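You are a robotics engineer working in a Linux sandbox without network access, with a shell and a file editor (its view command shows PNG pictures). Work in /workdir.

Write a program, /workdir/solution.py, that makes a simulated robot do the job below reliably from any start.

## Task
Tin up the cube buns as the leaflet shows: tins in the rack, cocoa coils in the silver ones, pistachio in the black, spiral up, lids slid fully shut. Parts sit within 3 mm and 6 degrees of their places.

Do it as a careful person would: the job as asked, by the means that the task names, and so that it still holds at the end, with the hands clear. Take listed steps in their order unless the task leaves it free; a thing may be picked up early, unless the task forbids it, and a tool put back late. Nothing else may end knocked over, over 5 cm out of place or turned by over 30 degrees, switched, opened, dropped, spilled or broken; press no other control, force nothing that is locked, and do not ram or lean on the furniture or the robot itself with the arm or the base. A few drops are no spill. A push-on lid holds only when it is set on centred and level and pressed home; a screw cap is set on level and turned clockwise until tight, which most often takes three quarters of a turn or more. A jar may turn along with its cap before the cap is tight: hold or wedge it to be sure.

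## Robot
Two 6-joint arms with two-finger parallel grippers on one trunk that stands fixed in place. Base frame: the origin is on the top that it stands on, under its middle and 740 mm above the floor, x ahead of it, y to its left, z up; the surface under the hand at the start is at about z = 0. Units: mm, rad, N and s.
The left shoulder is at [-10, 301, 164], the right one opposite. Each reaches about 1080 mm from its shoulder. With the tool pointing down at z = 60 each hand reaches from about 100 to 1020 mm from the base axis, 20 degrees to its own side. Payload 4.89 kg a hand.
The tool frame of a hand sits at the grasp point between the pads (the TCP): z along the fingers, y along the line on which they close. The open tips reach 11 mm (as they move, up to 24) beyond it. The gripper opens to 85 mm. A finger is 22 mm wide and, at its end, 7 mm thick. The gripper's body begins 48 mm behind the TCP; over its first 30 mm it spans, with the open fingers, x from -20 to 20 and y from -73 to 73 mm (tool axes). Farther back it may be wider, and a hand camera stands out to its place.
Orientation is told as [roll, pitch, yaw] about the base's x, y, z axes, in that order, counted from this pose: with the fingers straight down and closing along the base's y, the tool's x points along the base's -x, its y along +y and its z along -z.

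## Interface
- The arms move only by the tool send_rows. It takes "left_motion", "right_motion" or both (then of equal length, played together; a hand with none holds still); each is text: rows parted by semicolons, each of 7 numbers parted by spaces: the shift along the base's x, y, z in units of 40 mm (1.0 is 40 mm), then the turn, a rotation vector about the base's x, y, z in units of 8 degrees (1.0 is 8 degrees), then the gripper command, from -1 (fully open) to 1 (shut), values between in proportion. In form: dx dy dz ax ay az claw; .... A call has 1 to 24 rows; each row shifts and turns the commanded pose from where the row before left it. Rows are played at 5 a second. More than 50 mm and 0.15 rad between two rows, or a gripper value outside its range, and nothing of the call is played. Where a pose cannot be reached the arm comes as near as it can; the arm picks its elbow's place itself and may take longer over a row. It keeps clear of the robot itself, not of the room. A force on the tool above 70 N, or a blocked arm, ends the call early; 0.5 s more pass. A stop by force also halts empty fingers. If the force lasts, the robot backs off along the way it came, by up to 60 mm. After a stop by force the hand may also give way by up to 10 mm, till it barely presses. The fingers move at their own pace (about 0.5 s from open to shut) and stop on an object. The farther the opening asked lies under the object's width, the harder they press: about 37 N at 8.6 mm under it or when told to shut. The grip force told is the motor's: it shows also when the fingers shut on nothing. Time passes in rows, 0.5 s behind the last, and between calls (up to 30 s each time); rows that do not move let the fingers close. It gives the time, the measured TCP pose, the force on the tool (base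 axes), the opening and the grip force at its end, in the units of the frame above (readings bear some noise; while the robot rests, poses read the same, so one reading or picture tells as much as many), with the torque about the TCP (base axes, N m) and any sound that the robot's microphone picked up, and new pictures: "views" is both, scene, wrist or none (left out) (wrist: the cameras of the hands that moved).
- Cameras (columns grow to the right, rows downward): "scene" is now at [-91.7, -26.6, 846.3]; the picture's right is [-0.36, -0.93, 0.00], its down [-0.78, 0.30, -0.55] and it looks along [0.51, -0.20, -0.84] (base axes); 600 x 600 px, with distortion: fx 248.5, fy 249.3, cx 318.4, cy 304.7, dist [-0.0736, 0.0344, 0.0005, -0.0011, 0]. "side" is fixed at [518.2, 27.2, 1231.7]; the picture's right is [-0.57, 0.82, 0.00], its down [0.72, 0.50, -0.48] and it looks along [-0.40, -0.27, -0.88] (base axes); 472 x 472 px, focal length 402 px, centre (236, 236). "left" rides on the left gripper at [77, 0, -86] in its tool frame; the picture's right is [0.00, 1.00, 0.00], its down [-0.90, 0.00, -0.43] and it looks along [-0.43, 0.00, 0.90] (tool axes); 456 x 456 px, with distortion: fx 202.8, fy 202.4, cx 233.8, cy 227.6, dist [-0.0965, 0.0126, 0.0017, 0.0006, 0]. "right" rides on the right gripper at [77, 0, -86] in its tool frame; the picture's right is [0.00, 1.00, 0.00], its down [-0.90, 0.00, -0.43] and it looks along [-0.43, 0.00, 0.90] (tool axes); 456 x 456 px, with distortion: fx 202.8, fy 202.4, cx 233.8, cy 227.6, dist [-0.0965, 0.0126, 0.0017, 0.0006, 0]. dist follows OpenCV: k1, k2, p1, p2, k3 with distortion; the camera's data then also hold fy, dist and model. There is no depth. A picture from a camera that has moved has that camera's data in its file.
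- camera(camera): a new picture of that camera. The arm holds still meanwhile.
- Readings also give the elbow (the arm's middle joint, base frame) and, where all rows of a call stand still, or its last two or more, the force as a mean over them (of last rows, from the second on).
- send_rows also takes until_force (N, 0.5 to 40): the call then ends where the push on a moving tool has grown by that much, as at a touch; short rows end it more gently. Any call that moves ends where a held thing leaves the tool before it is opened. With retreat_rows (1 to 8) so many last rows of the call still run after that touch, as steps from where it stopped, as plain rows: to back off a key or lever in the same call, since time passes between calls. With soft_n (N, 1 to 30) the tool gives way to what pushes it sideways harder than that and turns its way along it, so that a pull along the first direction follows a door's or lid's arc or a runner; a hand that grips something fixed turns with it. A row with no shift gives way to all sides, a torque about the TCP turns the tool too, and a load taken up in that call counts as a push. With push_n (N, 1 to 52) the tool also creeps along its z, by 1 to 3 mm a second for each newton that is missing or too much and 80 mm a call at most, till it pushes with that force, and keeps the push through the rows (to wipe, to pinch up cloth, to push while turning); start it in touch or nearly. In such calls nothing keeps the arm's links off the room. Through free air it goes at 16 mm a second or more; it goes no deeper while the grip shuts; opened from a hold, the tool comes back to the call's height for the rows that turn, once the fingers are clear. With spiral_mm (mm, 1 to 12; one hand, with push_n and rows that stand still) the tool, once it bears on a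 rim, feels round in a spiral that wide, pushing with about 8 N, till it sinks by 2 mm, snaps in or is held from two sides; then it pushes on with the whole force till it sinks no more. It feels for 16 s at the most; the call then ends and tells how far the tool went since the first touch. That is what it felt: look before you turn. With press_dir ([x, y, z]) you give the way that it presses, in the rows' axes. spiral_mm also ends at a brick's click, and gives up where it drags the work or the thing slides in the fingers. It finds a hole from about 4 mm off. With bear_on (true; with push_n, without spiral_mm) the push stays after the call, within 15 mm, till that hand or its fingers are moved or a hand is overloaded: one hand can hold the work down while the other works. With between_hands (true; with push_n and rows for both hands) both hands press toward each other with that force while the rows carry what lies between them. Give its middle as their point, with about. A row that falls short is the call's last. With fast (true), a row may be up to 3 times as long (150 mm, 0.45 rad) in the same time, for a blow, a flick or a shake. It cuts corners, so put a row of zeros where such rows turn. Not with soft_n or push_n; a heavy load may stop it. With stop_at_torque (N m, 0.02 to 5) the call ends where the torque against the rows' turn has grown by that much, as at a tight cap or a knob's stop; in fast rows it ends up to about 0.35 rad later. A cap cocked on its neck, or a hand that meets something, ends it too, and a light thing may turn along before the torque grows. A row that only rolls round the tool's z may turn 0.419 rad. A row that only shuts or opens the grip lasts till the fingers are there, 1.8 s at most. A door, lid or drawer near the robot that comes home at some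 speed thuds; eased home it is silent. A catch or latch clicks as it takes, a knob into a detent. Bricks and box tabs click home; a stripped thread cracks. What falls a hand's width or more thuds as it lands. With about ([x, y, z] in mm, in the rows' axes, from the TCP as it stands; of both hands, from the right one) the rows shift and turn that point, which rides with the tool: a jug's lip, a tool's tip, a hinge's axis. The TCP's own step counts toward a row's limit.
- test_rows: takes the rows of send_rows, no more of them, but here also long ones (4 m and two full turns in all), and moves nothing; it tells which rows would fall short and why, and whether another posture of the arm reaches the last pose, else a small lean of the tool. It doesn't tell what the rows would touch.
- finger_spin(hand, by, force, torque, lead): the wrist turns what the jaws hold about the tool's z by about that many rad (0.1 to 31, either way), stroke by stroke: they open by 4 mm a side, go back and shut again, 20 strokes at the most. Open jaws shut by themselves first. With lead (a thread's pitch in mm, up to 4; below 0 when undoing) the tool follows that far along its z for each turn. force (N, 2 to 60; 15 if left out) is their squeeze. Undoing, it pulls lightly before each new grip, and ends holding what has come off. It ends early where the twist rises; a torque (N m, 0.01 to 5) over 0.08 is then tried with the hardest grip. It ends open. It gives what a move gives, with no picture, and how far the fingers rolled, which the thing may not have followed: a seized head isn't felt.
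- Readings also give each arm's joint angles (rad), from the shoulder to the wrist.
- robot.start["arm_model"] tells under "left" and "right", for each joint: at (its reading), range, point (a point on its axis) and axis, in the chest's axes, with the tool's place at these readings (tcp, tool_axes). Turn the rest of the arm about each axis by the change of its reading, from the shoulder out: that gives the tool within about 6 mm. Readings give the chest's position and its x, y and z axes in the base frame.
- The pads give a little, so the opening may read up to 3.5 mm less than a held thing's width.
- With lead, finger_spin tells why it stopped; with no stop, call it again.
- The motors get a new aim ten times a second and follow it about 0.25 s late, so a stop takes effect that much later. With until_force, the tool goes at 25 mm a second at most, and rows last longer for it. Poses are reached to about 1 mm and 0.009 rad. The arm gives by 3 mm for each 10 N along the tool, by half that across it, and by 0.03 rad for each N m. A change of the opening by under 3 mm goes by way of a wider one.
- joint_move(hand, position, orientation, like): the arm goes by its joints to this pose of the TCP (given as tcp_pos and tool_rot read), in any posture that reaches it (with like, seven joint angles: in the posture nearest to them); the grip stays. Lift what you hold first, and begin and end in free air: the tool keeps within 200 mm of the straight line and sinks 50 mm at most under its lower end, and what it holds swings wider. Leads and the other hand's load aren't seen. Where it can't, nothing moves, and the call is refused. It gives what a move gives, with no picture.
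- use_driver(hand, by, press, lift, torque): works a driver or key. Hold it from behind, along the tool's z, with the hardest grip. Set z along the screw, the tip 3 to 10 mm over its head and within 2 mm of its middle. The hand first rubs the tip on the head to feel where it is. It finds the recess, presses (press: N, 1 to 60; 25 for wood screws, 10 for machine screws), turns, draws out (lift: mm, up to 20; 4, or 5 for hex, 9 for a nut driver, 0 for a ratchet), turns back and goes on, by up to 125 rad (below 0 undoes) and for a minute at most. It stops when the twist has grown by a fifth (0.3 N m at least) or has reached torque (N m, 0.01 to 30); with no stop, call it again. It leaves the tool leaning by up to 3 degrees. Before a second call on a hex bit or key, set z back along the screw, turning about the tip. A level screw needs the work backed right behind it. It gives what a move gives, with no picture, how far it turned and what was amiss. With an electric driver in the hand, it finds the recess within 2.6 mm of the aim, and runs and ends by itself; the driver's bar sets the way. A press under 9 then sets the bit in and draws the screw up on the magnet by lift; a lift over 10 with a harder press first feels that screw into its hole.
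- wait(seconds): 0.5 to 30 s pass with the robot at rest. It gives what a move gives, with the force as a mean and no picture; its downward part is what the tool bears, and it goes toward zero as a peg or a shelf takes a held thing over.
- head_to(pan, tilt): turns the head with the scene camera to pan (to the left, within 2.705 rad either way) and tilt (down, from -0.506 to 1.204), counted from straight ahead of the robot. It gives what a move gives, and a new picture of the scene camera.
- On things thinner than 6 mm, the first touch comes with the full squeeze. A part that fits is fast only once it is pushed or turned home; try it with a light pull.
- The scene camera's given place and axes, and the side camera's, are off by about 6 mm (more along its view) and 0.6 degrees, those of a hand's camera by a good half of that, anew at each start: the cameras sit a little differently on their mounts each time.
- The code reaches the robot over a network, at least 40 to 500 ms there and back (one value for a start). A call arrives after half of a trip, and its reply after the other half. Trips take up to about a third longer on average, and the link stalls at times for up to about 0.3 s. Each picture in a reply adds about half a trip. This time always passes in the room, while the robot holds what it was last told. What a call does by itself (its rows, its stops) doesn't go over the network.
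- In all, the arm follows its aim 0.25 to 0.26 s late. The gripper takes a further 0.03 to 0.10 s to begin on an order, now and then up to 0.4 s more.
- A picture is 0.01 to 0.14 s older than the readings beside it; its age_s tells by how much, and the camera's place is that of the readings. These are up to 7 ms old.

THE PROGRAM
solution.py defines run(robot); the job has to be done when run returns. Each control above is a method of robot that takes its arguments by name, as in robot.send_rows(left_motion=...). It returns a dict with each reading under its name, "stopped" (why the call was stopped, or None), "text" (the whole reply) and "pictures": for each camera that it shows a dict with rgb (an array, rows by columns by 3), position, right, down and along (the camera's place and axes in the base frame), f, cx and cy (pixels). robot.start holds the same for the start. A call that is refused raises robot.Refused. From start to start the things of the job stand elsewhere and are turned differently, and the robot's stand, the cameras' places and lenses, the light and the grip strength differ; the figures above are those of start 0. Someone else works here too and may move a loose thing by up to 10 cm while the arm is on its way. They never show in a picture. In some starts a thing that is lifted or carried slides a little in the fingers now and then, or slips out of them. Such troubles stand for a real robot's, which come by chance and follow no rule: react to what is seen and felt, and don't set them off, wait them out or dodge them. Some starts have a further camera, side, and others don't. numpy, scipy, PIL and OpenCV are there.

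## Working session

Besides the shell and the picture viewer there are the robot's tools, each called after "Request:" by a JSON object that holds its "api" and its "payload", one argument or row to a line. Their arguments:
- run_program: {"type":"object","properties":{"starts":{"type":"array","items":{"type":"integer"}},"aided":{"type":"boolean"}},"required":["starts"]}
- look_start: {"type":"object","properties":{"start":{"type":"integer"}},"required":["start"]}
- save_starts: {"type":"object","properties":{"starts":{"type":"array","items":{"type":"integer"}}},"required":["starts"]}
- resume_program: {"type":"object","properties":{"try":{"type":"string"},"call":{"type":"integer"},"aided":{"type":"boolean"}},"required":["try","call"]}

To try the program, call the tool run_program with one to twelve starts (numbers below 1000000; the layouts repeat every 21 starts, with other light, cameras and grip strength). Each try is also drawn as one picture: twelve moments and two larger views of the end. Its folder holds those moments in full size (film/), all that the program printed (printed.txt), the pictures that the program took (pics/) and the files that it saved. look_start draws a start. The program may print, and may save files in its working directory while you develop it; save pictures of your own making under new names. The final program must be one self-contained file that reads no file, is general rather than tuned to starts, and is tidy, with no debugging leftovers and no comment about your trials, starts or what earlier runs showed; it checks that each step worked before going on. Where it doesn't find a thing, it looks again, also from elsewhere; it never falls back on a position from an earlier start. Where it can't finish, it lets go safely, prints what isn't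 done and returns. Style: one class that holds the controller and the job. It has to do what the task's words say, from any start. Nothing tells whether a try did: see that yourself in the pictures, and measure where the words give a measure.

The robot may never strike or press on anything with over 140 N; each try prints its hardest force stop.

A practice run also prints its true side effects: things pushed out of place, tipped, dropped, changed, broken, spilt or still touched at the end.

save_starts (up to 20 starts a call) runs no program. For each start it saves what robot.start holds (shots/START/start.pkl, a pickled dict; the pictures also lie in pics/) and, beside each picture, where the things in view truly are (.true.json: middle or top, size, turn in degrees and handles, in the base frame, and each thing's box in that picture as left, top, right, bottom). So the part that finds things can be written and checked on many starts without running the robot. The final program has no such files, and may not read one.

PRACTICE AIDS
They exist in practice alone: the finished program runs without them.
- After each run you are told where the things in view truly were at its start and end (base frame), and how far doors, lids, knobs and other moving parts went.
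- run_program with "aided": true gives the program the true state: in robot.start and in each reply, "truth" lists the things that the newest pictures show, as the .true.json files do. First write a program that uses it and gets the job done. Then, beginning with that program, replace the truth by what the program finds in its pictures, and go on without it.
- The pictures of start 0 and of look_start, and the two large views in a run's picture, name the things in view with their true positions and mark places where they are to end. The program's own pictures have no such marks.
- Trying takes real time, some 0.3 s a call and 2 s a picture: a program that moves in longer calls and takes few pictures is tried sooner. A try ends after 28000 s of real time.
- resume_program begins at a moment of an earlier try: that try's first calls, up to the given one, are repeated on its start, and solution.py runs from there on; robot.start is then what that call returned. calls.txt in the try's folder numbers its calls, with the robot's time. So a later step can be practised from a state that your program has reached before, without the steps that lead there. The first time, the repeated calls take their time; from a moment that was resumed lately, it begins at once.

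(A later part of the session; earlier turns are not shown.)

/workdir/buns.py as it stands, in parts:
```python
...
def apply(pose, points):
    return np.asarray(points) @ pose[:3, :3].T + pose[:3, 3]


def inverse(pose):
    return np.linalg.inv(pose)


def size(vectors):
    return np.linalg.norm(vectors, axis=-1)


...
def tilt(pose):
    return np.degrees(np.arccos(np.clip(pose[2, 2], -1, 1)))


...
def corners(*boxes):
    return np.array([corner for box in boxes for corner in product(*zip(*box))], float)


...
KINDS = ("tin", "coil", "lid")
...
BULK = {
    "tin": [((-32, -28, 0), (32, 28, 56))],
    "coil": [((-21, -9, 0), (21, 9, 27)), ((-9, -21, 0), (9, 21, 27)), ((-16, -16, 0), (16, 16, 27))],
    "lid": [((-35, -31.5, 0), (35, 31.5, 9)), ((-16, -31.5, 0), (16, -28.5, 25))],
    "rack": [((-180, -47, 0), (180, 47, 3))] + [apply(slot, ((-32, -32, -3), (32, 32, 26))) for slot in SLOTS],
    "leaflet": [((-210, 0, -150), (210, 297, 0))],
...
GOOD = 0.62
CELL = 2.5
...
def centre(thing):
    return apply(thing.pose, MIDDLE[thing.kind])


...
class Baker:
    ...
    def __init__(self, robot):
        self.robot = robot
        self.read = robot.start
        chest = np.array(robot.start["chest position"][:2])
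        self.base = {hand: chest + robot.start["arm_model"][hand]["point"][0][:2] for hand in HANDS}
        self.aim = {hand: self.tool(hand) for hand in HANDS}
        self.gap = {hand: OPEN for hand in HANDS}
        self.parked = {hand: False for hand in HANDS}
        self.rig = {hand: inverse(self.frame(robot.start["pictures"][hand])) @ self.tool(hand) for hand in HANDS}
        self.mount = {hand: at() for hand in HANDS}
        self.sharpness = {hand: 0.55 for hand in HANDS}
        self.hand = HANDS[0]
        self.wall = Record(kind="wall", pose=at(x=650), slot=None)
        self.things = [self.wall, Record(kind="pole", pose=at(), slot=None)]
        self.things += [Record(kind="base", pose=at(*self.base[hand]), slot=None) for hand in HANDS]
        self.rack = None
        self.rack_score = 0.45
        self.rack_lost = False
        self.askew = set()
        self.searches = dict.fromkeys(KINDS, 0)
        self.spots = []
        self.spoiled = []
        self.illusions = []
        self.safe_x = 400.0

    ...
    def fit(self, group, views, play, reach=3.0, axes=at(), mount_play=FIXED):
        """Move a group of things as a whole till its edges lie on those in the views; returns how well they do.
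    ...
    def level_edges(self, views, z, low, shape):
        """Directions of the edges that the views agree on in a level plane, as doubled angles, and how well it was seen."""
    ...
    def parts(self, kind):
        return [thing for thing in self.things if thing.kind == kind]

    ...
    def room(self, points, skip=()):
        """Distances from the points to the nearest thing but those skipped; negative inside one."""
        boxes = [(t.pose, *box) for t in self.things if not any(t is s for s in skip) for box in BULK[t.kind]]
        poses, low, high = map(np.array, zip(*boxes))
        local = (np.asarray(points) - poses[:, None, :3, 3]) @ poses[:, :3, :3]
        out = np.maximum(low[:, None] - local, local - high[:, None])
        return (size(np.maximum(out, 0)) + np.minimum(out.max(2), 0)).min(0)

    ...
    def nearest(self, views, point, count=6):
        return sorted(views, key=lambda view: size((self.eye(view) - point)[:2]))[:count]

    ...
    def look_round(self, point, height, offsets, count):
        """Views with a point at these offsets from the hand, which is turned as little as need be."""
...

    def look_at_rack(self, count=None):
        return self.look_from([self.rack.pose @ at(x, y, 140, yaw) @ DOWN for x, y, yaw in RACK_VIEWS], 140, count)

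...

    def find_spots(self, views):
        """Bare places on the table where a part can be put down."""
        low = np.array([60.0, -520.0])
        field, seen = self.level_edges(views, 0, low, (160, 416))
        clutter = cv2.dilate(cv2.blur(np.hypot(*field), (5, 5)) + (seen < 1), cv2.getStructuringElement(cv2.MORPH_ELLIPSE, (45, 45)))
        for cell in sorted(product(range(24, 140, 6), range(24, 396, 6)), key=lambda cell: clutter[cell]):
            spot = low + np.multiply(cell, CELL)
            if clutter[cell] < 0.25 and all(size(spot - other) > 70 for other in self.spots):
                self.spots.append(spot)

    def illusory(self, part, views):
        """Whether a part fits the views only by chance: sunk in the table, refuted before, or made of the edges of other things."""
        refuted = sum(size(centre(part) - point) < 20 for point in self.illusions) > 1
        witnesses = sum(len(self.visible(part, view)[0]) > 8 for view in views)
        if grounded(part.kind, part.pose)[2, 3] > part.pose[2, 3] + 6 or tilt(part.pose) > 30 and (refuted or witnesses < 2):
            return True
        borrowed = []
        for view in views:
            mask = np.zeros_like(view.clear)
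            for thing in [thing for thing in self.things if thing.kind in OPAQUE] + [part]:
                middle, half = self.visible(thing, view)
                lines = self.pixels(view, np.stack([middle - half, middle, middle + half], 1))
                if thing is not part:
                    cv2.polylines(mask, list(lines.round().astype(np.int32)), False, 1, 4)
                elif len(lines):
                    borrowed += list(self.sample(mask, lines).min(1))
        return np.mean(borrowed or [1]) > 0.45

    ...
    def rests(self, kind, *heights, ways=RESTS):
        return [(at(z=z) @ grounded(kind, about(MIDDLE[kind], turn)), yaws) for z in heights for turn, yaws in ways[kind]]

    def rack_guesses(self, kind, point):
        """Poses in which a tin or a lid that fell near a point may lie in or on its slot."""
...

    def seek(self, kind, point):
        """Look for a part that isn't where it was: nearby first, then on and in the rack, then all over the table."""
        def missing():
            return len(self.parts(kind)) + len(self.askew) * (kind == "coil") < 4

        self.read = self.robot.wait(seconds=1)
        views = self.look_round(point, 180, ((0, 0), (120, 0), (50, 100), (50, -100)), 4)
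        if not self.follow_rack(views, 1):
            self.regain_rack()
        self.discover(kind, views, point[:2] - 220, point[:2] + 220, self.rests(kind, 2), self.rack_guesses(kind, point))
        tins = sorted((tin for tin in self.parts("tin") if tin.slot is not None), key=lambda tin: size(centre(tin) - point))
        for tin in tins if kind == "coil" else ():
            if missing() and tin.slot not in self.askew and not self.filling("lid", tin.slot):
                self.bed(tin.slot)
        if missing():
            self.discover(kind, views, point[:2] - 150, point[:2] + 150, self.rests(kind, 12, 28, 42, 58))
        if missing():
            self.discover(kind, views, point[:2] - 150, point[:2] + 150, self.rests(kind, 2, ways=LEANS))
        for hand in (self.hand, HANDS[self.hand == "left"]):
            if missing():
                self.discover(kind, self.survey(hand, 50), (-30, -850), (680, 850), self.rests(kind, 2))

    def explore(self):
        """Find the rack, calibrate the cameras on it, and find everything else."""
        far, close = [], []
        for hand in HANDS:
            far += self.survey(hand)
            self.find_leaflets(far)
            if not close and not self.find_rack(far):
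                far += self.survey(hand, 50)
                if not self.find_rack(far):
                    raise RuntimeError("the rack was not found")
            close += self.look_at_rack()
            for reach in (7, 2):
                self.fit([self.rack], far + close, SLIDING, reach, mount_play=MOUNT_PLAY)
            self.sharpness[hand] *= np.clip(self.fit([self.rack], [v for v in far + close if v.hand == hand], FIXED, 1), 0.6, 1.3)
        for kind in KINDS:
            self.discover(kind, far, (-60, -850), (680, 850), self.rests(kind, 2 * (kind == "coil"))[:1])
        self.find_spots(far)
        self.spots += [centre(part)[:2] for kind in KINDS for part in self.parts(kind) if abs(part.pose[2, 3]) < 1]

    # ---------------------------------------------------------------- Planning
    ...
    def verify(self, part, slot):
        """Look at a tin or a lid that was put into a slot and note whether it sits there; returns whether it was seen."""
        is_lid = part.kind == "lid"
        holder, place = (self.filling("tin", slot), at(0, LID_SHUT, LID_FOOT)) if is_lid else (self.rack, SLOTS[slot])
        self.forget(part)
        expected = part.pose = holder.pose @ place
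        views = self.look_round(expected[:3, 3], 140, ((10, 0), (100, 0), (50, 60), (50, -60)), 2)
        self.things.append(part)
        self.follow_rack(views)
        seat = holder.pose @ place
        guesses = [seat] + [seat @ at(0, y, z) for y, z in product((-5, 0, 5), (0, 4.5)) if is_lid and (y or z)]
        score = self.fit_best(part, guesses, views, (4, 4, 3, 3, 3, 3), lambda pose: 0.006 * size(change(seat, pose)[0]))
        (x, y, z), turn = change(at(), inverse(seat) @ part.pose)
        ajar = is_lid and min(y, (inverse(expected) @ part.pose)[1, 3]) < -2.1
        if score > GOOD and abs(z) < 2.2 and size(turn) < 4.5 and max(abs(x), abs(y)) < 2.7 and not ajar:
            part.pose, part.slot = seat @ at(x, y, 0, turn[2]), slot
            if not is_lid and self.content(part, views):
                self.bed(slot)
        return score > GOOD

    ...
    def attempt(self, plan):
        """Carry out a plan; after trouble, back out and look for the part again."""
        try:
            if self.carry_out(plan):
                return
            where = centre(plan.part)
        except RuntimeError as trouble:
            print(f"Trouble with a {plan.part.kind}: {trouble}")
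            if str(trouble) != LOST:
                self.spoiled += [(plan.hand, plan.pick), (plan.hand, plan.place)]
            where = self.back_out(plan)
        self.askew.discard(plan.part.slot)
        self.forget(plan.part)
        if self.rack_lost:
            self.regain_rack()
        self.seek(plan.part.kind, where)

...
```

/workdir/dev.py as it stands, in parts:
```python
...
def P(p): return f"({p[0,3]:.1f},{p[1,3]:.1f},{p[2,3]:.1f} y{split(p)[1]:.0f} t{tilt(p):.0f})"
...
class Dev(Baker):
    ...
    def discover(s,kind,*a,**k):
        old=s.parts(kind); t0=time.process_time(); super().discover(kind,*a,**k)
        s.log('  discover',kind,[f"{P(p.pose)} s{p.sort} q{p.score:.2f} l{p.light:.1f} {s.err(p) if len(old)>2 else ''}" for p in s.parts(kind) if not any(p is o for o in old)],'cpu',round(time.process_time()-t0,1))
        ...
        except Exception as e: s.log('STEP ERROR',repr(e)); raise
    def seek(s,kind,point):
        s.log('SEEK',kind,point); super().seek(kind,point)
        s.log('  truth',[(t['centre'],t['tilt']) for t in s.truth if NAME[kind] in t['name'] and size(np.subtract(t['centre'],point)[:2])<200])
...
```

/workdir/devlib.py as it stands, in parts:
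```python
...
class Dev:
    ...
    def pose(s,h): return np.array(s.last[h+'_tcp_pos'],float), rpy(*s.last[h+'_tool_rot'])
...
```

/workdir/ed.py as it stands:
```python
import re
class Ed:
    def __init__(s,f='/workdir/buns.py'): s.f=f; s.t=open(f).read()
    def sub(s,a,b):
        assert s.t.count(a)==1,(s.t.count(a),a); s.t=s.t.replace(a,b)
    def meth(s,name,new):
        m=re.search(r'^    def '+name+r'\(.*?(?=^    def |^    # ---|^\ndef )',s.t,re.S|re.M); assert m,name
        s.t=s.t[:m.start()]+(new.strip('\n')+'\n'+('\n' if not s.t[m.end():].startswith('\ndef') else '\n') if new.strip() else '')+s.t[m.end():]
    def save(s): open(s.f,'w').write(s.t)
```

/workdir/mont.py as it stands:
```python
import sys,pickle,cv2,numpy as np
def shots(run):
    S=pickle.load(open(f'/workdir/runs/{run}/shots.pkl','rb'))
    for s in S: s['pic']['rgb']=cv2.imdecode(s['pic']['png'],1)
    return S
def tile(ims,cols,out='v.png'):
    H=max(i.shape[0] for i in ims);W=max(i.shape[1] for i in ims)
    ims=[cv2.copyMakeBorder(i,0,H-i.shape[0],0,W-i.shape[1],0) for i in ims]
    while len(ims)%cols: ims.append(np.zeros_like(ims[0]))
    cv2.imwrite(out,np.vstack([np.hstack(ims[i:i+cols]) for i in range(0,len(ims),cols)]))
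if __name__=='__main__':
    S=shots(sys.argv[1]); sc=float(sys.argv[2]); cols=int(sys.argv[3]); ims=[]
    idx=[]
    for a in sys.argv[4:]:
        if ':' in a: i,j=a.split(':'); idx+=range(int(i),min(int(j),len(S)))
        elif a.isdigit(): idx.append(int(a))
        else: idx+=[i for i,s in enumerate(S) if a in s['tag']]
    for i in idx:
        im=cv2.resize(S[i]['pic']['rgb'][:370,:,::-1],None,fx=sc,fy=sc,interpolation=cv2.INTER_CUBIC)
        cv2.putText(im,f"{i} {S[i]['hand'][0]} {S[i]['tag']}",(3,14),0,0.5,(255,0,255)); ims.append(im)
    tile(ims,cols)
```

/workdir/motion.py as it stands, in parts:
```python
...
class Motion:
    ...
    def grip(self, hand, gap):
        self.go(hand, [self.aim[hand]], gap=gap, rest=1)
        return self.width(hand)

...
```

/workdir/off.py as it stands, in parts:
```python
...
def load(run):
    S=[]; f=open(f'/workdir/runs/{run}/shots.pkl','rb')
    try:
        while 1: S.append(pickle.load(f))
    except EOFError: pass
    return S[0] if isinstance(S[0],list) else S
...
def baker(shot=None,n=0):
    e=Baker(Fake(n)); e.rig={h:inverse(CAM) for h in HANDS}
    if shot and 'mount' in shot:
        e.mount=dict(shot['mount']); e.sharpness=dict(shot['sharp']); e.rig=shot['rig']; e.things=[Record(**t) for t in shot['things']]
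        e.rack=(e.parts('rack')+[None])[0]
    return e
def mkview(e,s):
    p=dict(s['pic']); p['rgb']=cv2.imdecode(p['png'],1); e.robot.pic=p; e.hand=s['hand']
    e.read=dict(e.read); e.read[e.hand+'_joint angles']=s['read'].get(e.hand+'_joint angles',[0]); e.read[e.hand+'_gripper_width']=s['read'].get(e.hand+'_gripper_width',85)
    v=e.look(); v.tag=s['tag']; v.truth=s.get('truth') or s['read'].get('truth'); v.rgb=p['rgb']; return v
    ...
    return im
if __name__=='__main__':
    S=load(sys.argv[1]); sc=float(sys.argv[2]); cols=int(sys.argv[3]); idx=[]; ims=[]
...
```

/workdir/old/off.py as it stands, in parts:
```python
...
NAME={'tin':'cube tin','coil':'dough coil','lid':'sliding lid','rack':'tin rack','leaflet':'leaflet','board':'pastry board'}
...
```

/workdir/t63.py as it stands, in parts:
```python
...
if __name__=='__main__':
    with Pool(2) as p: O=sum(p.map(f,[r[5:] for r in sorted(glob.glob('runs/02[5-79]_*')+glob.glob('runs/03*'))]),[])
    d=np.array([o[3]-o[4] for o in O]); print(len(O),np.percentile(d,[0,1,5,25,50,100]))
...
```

```bash
cd /workdir && cat > t64.py <<'E'
from off import *
from multiprocessing import Pool
cv2.setNumThreads(1)
def f(run):
    try: S=load(run)
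    except Exception: return []
    if len(S)<40 or not S[0]['truth']: return []
    k0=next(i for i,s in enumerate(S) if s['tag'] not in('survey','look_at_rack'))
    e0=baker(S[k0]); far=[mkview(e0,s) for s in S[:k0] if s['tag']=='survey']
    first=[t for t in e0.things if t.kind in KINDS]; out=[]
    low=np.array([-80.,-900.]); field,seen=e0.level_edges(far,8,low,(310,720)); dens=cv2.blur(np.hypot(*field),(21,21))
    for i in range(k0+1,len(S)):
        if S[i-1]['tag'] not in('seek','survey','bed'): continue
        for t in S[i]['things']:
            if t['kind'] in KINDS and t['slot'] is None and 'score' in t and not any(o['kind']==t['kind'] and np.allclose(o['pose'],t['pose'],atol=2) for o in S[i-1]['things']):
                p=Record(**t); c=centre(p)
                T=[x for s in S[max(0,i-8):i+3] for x in s['truth'] if NAME[p.kind] in x['name']]
                real=any(size(np.subtract(x['centre'],c)*(1,1,.5))<14 for x in T)
                old=min(size((centre(o)-c)[:2]) for o in first); e=baker(S[i]); me=[x for x in e.things if x.kind==p.kind and np.allclose(x.pose,p.pose)]
                pts=apply(p.pose,corners(*BULK[p.kind])); lowz=pts[:,2].min(); room=e.room(pts,me).min(); rr=e0.room([c],first)[0]
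                q=e0.fit([Record(**t)],e0.nearest(far,c),(2,2,2,2,2,2),2)
                cell=np.clip(((c[:2]-low)/CELL).astype(int),0,(309,719))
                out.append((run,i,p.kind,real,P(p.pose),t['score'],q,float(dens[tuple(cell)]),lowz,room,old,rr,len([o for o in first if o.kind==p.kind])))
    return out
if __name__=='__main__':
    with Pool(2) as p: O=sum(p.map(f,[r[5:] for r in sorted(glob.glob('runs/02[3-79]_*')+glob.glob('runs/03*'))]),[])
    pickle.dump(O,open('finds.pkl','wb'))
    fmt=lambda o:f"{o[0][:3]}/{o[0][9:]} {o[1]} {o[2]} {o[4]} q{o[5]:.2f} old q{o[6]:.2f} dens {o[7]:.2f} low {o[8]:.0f} room {o[9]:.0f} dold {o[10]:.0f} rr {o[11]:.0f} n{o[12]}"
    print('GHOSTS'); [print(fmt(o)) for o in O if not o[3]]
    R=[o for o in O if o[3]]; print(len(R),'REAL, far from known things'); [print(fmt(o)) for o in sorted([o for o in R if o[10]>45 and o[11]>25],key=lambda o:-o[6])[:12]]
    print('dens'); [print(fmt(o)) for o in sorted([o for o in R if o[10]>45 and o[11]>25],key=lambda o:-o[7])[:6]]
    print('floating'); [print(fmt(o)) for o in R if o[8]>9 and o[9]>3]
E
timeout 570 python t64.py
```

```text
GHOSTS
023/72 37 tin (247.8,-84.8,82.8 y3 t81) q0.65 old q0.07 dens 0.41 low 50 room 21 dold 151 rr 58 n4
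023/72 57 tin (58.1,244.9,35.3 y-11 t90) q0.70 old q0.44 dens 0.21 low 3 room -3 dold 54 rr 108 n4
023/72 170 tin (-39.8,303.7,34.1 y-81 t93) q0.68 old q0.01 dens 0.13 low -1 room 47 dold 179 rr 88 n4
024/85 101 tin (-79.6,-471.3,41.1 y-23 t88) q0.65 old q0.03 dens 0.15 low 9 room 5 dold 314 rr 45 n4
024/85 105 coil (180.6,-671.3,19.3 y88 t92) q0.70 old q0.49 dens 0.49 low -3 room 176 dold 350 rr 201 n4
024/85 109 tin (389.9,-79.8,56.2 y-82 t92) q0.70 old q0.15 dens 0.27 low 22 room -4 dold 26 rr 74 n4
024/85 144 tin (-81.0,-477.2,32.3 y-21 t88) q0.66 old q0.04 dens 0.14 low 0 room 9 dold 319 rr 48 n4
024/88 58 tin (83.0,-608.1,33.1 y-87 t85) q0.79 old q0.35 dens 0.21 low -0 room 113 dold 310 rr 144 n4
024/88 169 tin (82.1,-608.3,32.1 y-88 t85) q0.81 old q0.36 dens 0.20 low -1 room 79 dold 310 rr 144 n4
024/88 236 tin (-73.2,-456.9,35.2 y-20 t90) q0.68 old q0.09 dens 0.14 low 3 room -1 dold 297 rr 35 n4
024/91 136 tin (-82.7,-483.3,31.7 y-26 t87) q0.65 old q0.00 dens 0.10 low -2 room 17 dold 280 rr 54 n4
024/95 47 tin (-75.7,460.3,38.5 y20 t90) q0.76 old q0.08 dens 0.14 low 6 room 2 dold 219 rr 38 n4
024/95 88 tin (399.3,636.0,66.1 y88 t178) q0.70 old q0.30 dens 0.39 low 9 room 102 dold 268 rr 137 n4
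024/95 118 tin (-76.1,-466.4,38.0 y-17 t89) q0.82 old q0.05 dens 0.16 low 5 room 1 dold 266 rr 39 n4
024/95 151 tin (-78.1,-473.6,36.0 y-17 t89) q0.80 old q0.02 dens 0.13 low 3 room 3 dold 272 rr 44 n4
024/95 227 lid (257.9,9.0,31.5 y-86 t178) q0.80 old q0.62 dens 0.35 low 7 room -2 dold 152 rr -1 n4
027/140 145 lid (121.3,-841.1,21.6 y15 t166) q0.67 old q0.68 dens 0.41 low 4 room 311 dold 383 rr 344 n4
027/140 158 lid (121.8,-840.8,21.0 y21 t166) q0.76 old q0.80 dens 0.41 low 3 room 311 dold 382 rr 344 n4
027/140 171 lid (120.9,-840.9,20.7 y25 t166) q0.62 old q0.77 dens 0.41 low 2 room 311 dold 383 rr 344 n4
027/142 119 lid (410.2,551.4,6.6 y180 t0) q0.68 old q0.48 dens 0.24 low 7 room 118 dold 225 rr 163 n4
027/142 139 lid (409.5,551.0,7.1 y-180 t0) q0.69 old q0.48 dens 0.25 low 7 room 119 dold 224 rr 163 n4
027/142 152 lid (176.3,-595.9,19.1 y-116 t165) q0.66 old q0.21 dens 0.05 low -1 room 85 dold 227 rr 131 n4
027/142 165 lid (410.5,552.3,5.4 y-180 t0) q0.66 old q0.48 dens 0.24 low 5 room 117 dold 225 rr 162 n4
027/142 178 lid (370.7,-68.4,19.4 y-81 t177) q0.68 old q0.53 dens 0.00 low -5 room 20 dold 109 rr 56 n4
027/142 198 lid (410.2,552.9,5.4 y-180 t0) q0.69 old q0.49 dens 0.24 low 5 room 117 dold 225 rr 162 n4
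027/142 211 lid (178.8,-593.4,21.8 y-118 t165) q0.64 old q0.14 dens 0.06 low 2 room 84 dold 224 rr 130 n4
027/142 224 lid (410.2,550.0,7.7 y179 t0) q0.68 old q0.48 dens 0.25 low 8 room 119 dold 224 rr 164 n4
027/142 244 lid (410.1,551.7,6.4 y180 t0) q0.67 old q0.48 dens 0.24 low 6 room 118 dold 225 rr 162 n4
027/142 250 lid (248.3,539.0,9.6 y94 t10) q0.83 old q0.20 dens 0.36 low 4 room 95 dold 121 rr 142 n4
027/142 270 lid (410.0,551.7,6.4 y180 t0) q0.70 old q0.48 dens 0.24 low 6 room 118 dold 225 rr 163 n4
027/142 290 lid (410.8,551.9,5.9 y179 t0) q0.64 old q0.48 dens 0.24 low 6 room 117 dold 225 rr 162 n4
027/142 303 lid (370.6,-68.4,19.3 y-97 t176) q0.62 old q0.53 dens 0.00 low -5 room 20 dold 109 rr 56 n4
027/142 323 lid (409.7,551.1,6.7 y180 t0) q0.70 old q0.48 dens 0.24 low 7 room 119 dold 224 rr 163 n4
027/142 343 lid (410.6,552.0,5.9 y180 t0) q0.65 old q0.48 dens 0.24 low 6 room 117 dold 225 rr 162 n4
027/142 363 lid (409.9,551.9,5.8 y180 t0) q0.72 old q0.50 dens 0.24 low 6 room 118 dold 225 rr 162 n4
027/142 369 lid (405.1,596.7,37.0 y-3 t175) q0.66 old q0.61 dens 0.30 low 13 room 104 dold 245 rr 150 n4
027/142 389 lid (410.3,551.6,5.9 y180 t0) q0.67 old q0.49 dens 0.24 low 6 room 118 dold 225 rr 162 n4
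027/142 409 lid (409.8,551.8,6.5 y180 t0) q0.71 old q0.49 dens 0.24 low 7 room 118 dold 224 rr 163 n4
027/142 429 lid (409.1,550.9,7.3 y-180 t0) q0.70 old q0.48 dens 0.25 low 7 room 119 dold 223 rr 164 n4
027/142 435 lid (261.0,541.8,14.7 y-85 t29) q0.68 old q0.15 dens 0.41 low -2 room 107 dold 123 rr 145 n4
027/142 441 lid (401.6,596.8,39.0 y89 t174) q0.68 old q0.57 dens 0.30 low 17 room 107 dold 243 rr 154 n4
027/143 165 lid (409.3,550.7,7.1 y-180 t0) q0.67 old q0.47 dens 0.25 low 7 room 112 dold 159 rr 157 n4
027/143 171 lid (404.7,595.8,38.5 y-13 t176) q0.70 old q0.68 dens 0.32 low 14 room 100 dold 188 rr 145 n4
027/85 131 lid (404.4,572.2,0.0 y93 t0) q0.62 old q0.55 dens 0.27 low -0 room 106 dold 188 rr 148 n4
027/85 151 lid (405.0,572.1,0.0 y92 t0) q0.66 old q0.55 dens 0.27 low -0 room 106 dold 189 rr 147 n4
027/85 157 lid (402.9,601.1,22.8 y-95 t158) q0.64 old q0.54 dens 0.38 low 2 room 97 dold 211 rr 135 n4
027/85 177 lid (401.9,580.8,0.0 y90 t0) q0.65 old q0.43 dens 0.28 low -0 room 104 dold 193 rr 145 n4
027/85 197 lid (401.1,580.4,0.0 y90 t0) q0.66 old q0.45 dens 0.28 low -0 room 105 dold 192 rr 146 n4
027/85 203 lid (398.8,585.6,23.7 y-105 t159) q0.65 old q0.47 dens 0.30 low 3 room 106 dold 196 rr 146 n4
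027/85 223 lid (400.1,580.9,0.0 y90 t0) q0.66 old q0.43 dens 0.27 low -0 room 106 dold 192 rr 146 n4
027/85 236 lid (182.5,-597.4,18.1 y-122 t164) q0.66 old q0.24 dens 0.04 low -2 room 89 dold 285 rr 135 n4
027/85 249 lid (399.7,580.7,0.0 y89 t0) q0.65 old q0.46 dens 0.27 low -0 room 106 dold 192 rr 147 n4
027/95 34 tin (262.0,35.1,26.9 y91 t0) q0.76 old q0.21 dens 0.43 low 27 room -2 dold 154 rr 26 n4
029/140 88 tin (329.5,-34.8,52.0 y-91 t111) q0.65 old q0.30 dens 0.15 low 5 room 19 dold 69 rr 52 n4
029/140 113 tin (328.6,-77.1,53.2 y179 t112) q0.67 old q0.26 dens 0.15 low 2 room 17 dold 99 rr 51 n4
029/142 44 tin (385.8,179.4,47.4 y-78 t101) q0.78 old q0.22 dens 0.21 low 3 room 28 dold 125 rr 56 n4
029/162 39 tin (376.5,531.6,25.5 y1 t62) q0.67 old q0.43 dens 0.35 low -3 room 134 dold 134 rr 184 n4
029/162 77 tin (378.3,552.0,24.9 y95 t87) q0.66 old q0.45 dens 0.28 low -4 room 118 dold 155 rr 164 n4
029/163 68 tin (358.3,58.1,31.4 y2 t88) q0.81 old q0.23 dens 0.01 low -1 room 47 dold 130 rr 79 n4
029/163 229 lid (368.1,-66.6,18.6 y-54 t175) q0.63 old q0.51 dens 0.01 low -4 room 17 dold 110 rr 54 n4
029/163 266 lid (409.9,552.2,5.4 y180 t0) q0.67 old q0.46 dens 0.28 low 5 room 108 dold 225 rr 152 n4
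031/162 62 tin (424.3,161.1,33.1 y84 t87) q0.73 old q0.44 dens 0.16 low 4 room 3 dold 40 rr 102 n4
032/176 130 lid (410.2,179.3,2.8 y-90 t9) q0.69 old q0.48 dens 0.29 low -3 room 101 dold 179 rr 148 n4
032/176 141 lid (416.4,199.3,30.7 y-80 t166) q0.68 old q0.52 dens 0.34 low -1 room 91 dold 195 rr 129 n4
032/176 147 lid (413.7,188.3,38.5 y78 t178) q0.77 old q0.32 dens 0.32 low 13 room 99 dold 185 rr 138 n4
032/176 153 lid (416.5,178.0,45.9 y-77 t161) q0.63 old q0.29 dens 0.30 low 26 room 105 dold 174 rr 142 n4
032/176 173 lid (425.1,156.7,14.9 y67 t163) q0.63 old q0.44 dens 0.30 low -5 room 101 dold 153 rr 151 n4
032/176 192 lid (427.1,150.3,12.9 y88 t164) q0.64 old q0.41 dens 0.31 low -5 room 104 dold 146 rr 154 n4
453 REAL, far from known things
030/85 203 lid (128.0,-59.1,0.0 y123 t0) q0.80 old q0.83 dens 0.14 low -0 room 31 dold 181 rr 74 n3
023/64 82 lid (127.6,-59.6,0.0 y123 t0) q0.85 old q0.76 dens 0.13 low -0 room 32 dold 181 rr 74 n3
024/95 233 lid (249.3,-88.2,64.5 y-92 t8) q0.87 old q0.31 dens 0.38 low 60 room 1 dold 122 rr 39 n4
024/85 34 tin (280.7,176.1,29.4 y90 t0) q0.98 old q0.29 dens 0.38 low 29 room 0 dold 143 rr 28 n4
024/85 40 tin (280.0,175.5,29.4 y90 t0) q0.97 old q0.29 dens 0.37 low 29 room 0 dold 144 rr 28 n4
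027/85 34 tin (279.9,176.7,29.7 y90 t0) q0.98 old q0.28 dens 0.38 low 30 room 1 dold 143 rr 29 n4
029/165 92 lid (251.8,177.6,57.4 y-91 t5) q0.81 old q0.27 dens 0.32 low 54 room 1 dold 98 rr 32 n4
024/88 34 tin (287.4,91.3,29.3 y90 t0) q0.94 old q0.27 dens 0.36 low 29 room 0 dold 109 rr 28 n4
030/168 44 tin (254.1,-87.4,29.4 y91 t0) q0.90 old q0.27 dens 0.39 low 29 room 0 dold 168 rr 28 n4
024/85 46 tin (279.0,176.1,29.4 y90 t0) q0.96 old q0.27 dens 0.37 low 29 room 0 dold 144 rr 28 n4
030/168 55 tin (268.9,-187.9,29.5 y-89 t0) q0.86 old q0.27 dens 0.43 low 30 room 1 dold 74 rr 29 n4
024/88 45 tin (236.9,-11.4,29.6 y91 t0) q0.96 old q0.26 dens 0.41 low 30 room 1 dold 121 rr 29 n4
dens
024/95 53 tin (245.2,-18.5,56.3 y-54 t90) q0.71 old q0.18 dens 0.51 low 23 room -6 dold 154 rr 28 n4
030/168 55 tin (268.9,-187.9,29.5 y-89 t0) q0.86 old q0.27 dens 0.43 low 30 room 1 dold 74 rr 29 n4
031/168 50 tin (257.2,-176.3,29.4 y91 t0) q0.88 old q0.20 dens 0.43 low 29 room 0 dold 90 rr 28 n4
029/165 86 lid (266.5,-13.5,58.3 y-70 t10) q0.74 old q0.21 dens 0.41 low 50 room 4 dold 141 rr 34 n4
030/167 50 tin (248.2,-271.3,29.4 y89 t0) q0.92 old q0.17 dens 0.41 low 29 room 0 dold 164 rr 28 n4
024/88 45 tin (236.9,-11.4,29.6 y91 t0) q0.96 old q0.26 dens 0.41 low 30 room 1 dold 121 rr 29 n4
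floating
023/66 61 coil (372.0,126.1,9.4 y-0 t0) q1.06 old q0.06 dens 0.03 low 9 room 46 dold 51 rr 70 n4
029/165 86 lid (266.5,-13.5,58.3 y-70 t10) q0.74 old q0.21 dens 0.41 low 50 room 4 dold 141 rr 34 n4
```

```bash
cd /workdir && python - <<'E'
from ed import *
e=Ed()
e.meth('find_spots','''
    def map_table(self, views):
        """Note the bare spots where a part can be put down, and where things lie that are not part of the job."""
        low = np.array([-80.0, -900.0])
        field, seen = self.level_edges(views, 0, low, (312, 720))
        lines = np.hypot(*field)
        clutter = cv2.dilate(cv2.blur(lines, (5, 5)) + (seen < 1), cv2.getStructuringElement(cv2.MORPH_ELLIPSE, (45, 45)))
        for cell in sorted(product(range(80, 196, 6), range(176, 548, 6)), key=lambda cell: clutter[cell]):
            spot = low + np.multiply(cell, CELL)
            if clutter[cell] < 0.25 and all(size(spot - other) > 70 for other in self.spots):
                self.spots.append(spot)
        self.spots += [centre(part)[:2] for kind in KINDS for part in self.parts(kind) if abs(part.pose[2, 3]) < 1]
        busy = low + 4 * CELL * np.argwhere(cv2.blur(lines, (21, 21))[::4, ::4] > 0.18)
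        self.scenery = busy[self.room(np.insert(busy, 2, 10, axis=1)) > 50]
''')
e.sub('''        self.find_spots(far)
        self.spots += [centre(part)[:2] for kind in KINDS for part in self.parts(kind) if abs(part.pose[2, 3]) < 1]
''','''        self.map_table(far)
''')
e.sub('''        self.spots = []
''','''        self.spots = []
        self.scenery = np.zeros((0, 2))
''')
e.sub('''        borrowed = []
        for view in views:''','''        if part.score < 0.85 and (size(self.scenery - centre(part)[:2]) < 20).any():
            return True
        borrowed = []
        for view in views:''')
e.sub('''        expected = part.pose = holder.pose @ place
        views = self.look_round(expected[:3, 3], 140,''','''        part.pose = holder.pose @ place
        views = self.look_round(part.pose[:3, 3], 140,''')
e.sub('''        ajar = is_lid and min(y, (inverse(expected) @ part.pose)[1, 3]) < -2.1
        if score > GOOD and abs(z) < 2.2 and size(turn) < 4.5 and max(abs(x), abs(y)) < 2.7 and not ajar:
''','''        if score > GOOD and abs(x) < 2.7 and -2.3 < y < 2.7 and abs(z) < 2.2 and size(turn) < 4.5:
''')
e.sub('''    def seek(self, kind, point):
        """Look for a part that isn't where it was: nearby first, then on and in the rack, then all over the table."""''','''    def seek(self, kind, point, *guesses):
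        """Look for a part that was lost sight of: nearby first, then on and in the rack, then all over the table."""''')
e.sub('''        self.discover(kind, views, point[:2] - 220, point[:2] + 220, self.rests(kind, 2), self.rack_guesses(kind, point))
''','''        guesses = [*guesses, *self.rack_guesses(kind, point)]
        self.discover(kind, views, point[:2] - 220, point[:2] + 220, self.rests(kind, 2), guesses)
''')
e.sub('self.seek(plan.part.kind, where)','self.seek(plan.part.kind, where, plan.pick @ inverse(plan.grip.pose))')
e.save()
E
sed -i 's/def seek(s,kind,point):/def seek(s,kind,point,*g):/; s/super().seek(kind,point)/super().seek(kind,point,*g)/' dev.py
cat > t65.py <<'E'
from off import *
from multiprocessing import Pool
cv2.setNumThreads(1)
O=pickle.load(open('finds.pkl','rb'))
def f(run):
    S=load(run); k0=next(i for i,s in enumerate(S) if s['tag'] not in('survey','look_at_rack'))
    e0=baker(S[k0]); e0.map_table([mkview(e0,s) for s in S[:k0] if s['tag']=='survey']); out=[]
    for o in O:
        if o[0]==run:
            t=next(t for t in S[o[1]]['things'] if P(t['pose'])==o[4]); out.append((o,size(e0.scenery-centre(Record(**t))[:2]).min(initial=999)))
    return out,(len(e0.spots),len(e0.scenery))
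if __name__=='__main__':
    with Pool(2) as p: R=p.map(f,sorted({o[0] for o in O}))
    print(np.percentile([r[1] for r in R],[0,50,100],axis=0)); R=sum([r[0] for r in R],[])
    print('ghosts',sum(not o[3] for o,d in R),'left:'); [print(o[0],o[2],o[4],round(o[5],2),round(d)) for o,d in R if not o[3] and not(d<20 and o[5]<.85) and o[0]>'025']
    print('real near scenery'); [print(o[0],o[2],o[4],round(o[5],2),round(d)) for o,d in R if o[3] and d<35]
    S=load('032_start176'); e=baker(S[122]); g=[t for t in S[118]['things'] if t['kind']=='lid' and tilt(t['pose'])>30][0]['pose']
    e.discover('lid',[mkview(e,s) for s in S[119:123]],(100,-400),(300,-200),e.rests('lid',2),[g]); print([(P(t.pose),t.score) for t in e.parts('lid')])
E
timeout 570 python t65.py
```

```text
[[  14.  929.]
 [  18. 1182.]
 [  23. 1551.]]
ghosts 68 left:
027_start142 lid (370.7,-68.4,19.4 y-81 t177) 0.68 33
027_start142 lid (370.6,-68.4,19.3 y-97 t176) 0.62 33
027_start95 tin (262.0,35.1,26.9 y91 t0) 0.76 137
029_start140 tin (329.5,-34.8,52.0 y-91 t111) 0.65 68
029_start140 tin (328.6,-77.1,53.2 y179 t112) 0.67 88
029_start163 tin (358.3,58.1,31.4 y2 t88) 0.81 49
029_start163 lid (368.1,-66.6,18.6 y-54 t175) 0.63 36
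031_start162 tin (424.3,161.1,33.1 y84 t87) 0.73 44
real near scenery
023_start64 lid (127.6,-59.6,0.0 y123 t0) 0.85 12
024_start85 coil (409.9,474.7,21.2 y1 t90) 0.82 2
024_start85 coil (409.3,501.3,22.0 y1 t90) 0.78 2
024_start85 coil (408.7,501.1,21.8 y2 t89) 0.71 2
024_start95 coil (323.3,-77.1,32.6 y162 t170) 0.71 34
029_start162 coil (477.4,169.5,22.5 y34 t91) 0.76 31
029_start162 coil (462.1,192.0,22.2 y34 t90) 0.75 31
029_start163 tin (466.2,190.5,0.0 y154 t0) 0.98 28
029_start163 coil (440.3,24.9,29.2 y-82 t178) 0.97 25
029_start163 coil (440.7,25.2,28.8 y95 t179) 0.92 25
029_start163 coil (440.3,25.2,29.0 y-177 t179) 0.95 25
029_start163 coil (440.4,25.1,28.5 y-126 t179) 0.85 25
029_start163 coil (440.5,25.3,28.7 y96 t179) 0.91 25
029_start163 coil (440.5,25.2,28.7 y-53 t180) 0.91 25
029_start163 coil (440.5,25.3,28.7 y-176 t179) 0.88 25
029_start163 coil (440.5,25.3,29.1 y-143 t180) 0.93 25
029_start163 coil (440.3,25.1,28.7 y-118 t179) 0.99 25
029_start163 coil (440.4,25.1,28.7 y-68 t179) 0.88 25
029_start163 coil (440.5,24.6,28.7 y-69 t180) 0.99 25
029_start163 coil (440.6,25.0,29.1 y-62 t179) 0.97 25
029_start163 coil (440.5,24.6,28.7 y5 t179) 0.96 25
029_start163 coil (440.7,25.2,28.8 y143 t180) 0.92 25
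029_start85 lid (-2.6,-260.4,14.4 y163 t159) 1.12 27
030_start169 coil (457.2,-160.3,0.0 y0 t0) 0.73 29
030_start85 lid (128.0,-59.1,0.0 y123 t0) 0.8 11
[('(351.3,-717.8,0.0 y150 t0)', np.float64(0.9816357177324331)), ('(237.7,-240.7,54.0 y-86 t0)', np.float64(0.9162007052017229)), ('(253.5,-502.9,54.0 y-86 t0)', np.float64(0.9912913780581709)), ('(205.5,-330.9,36.9 y-87 t58)', np.float64(0.6442457977398289))]
```

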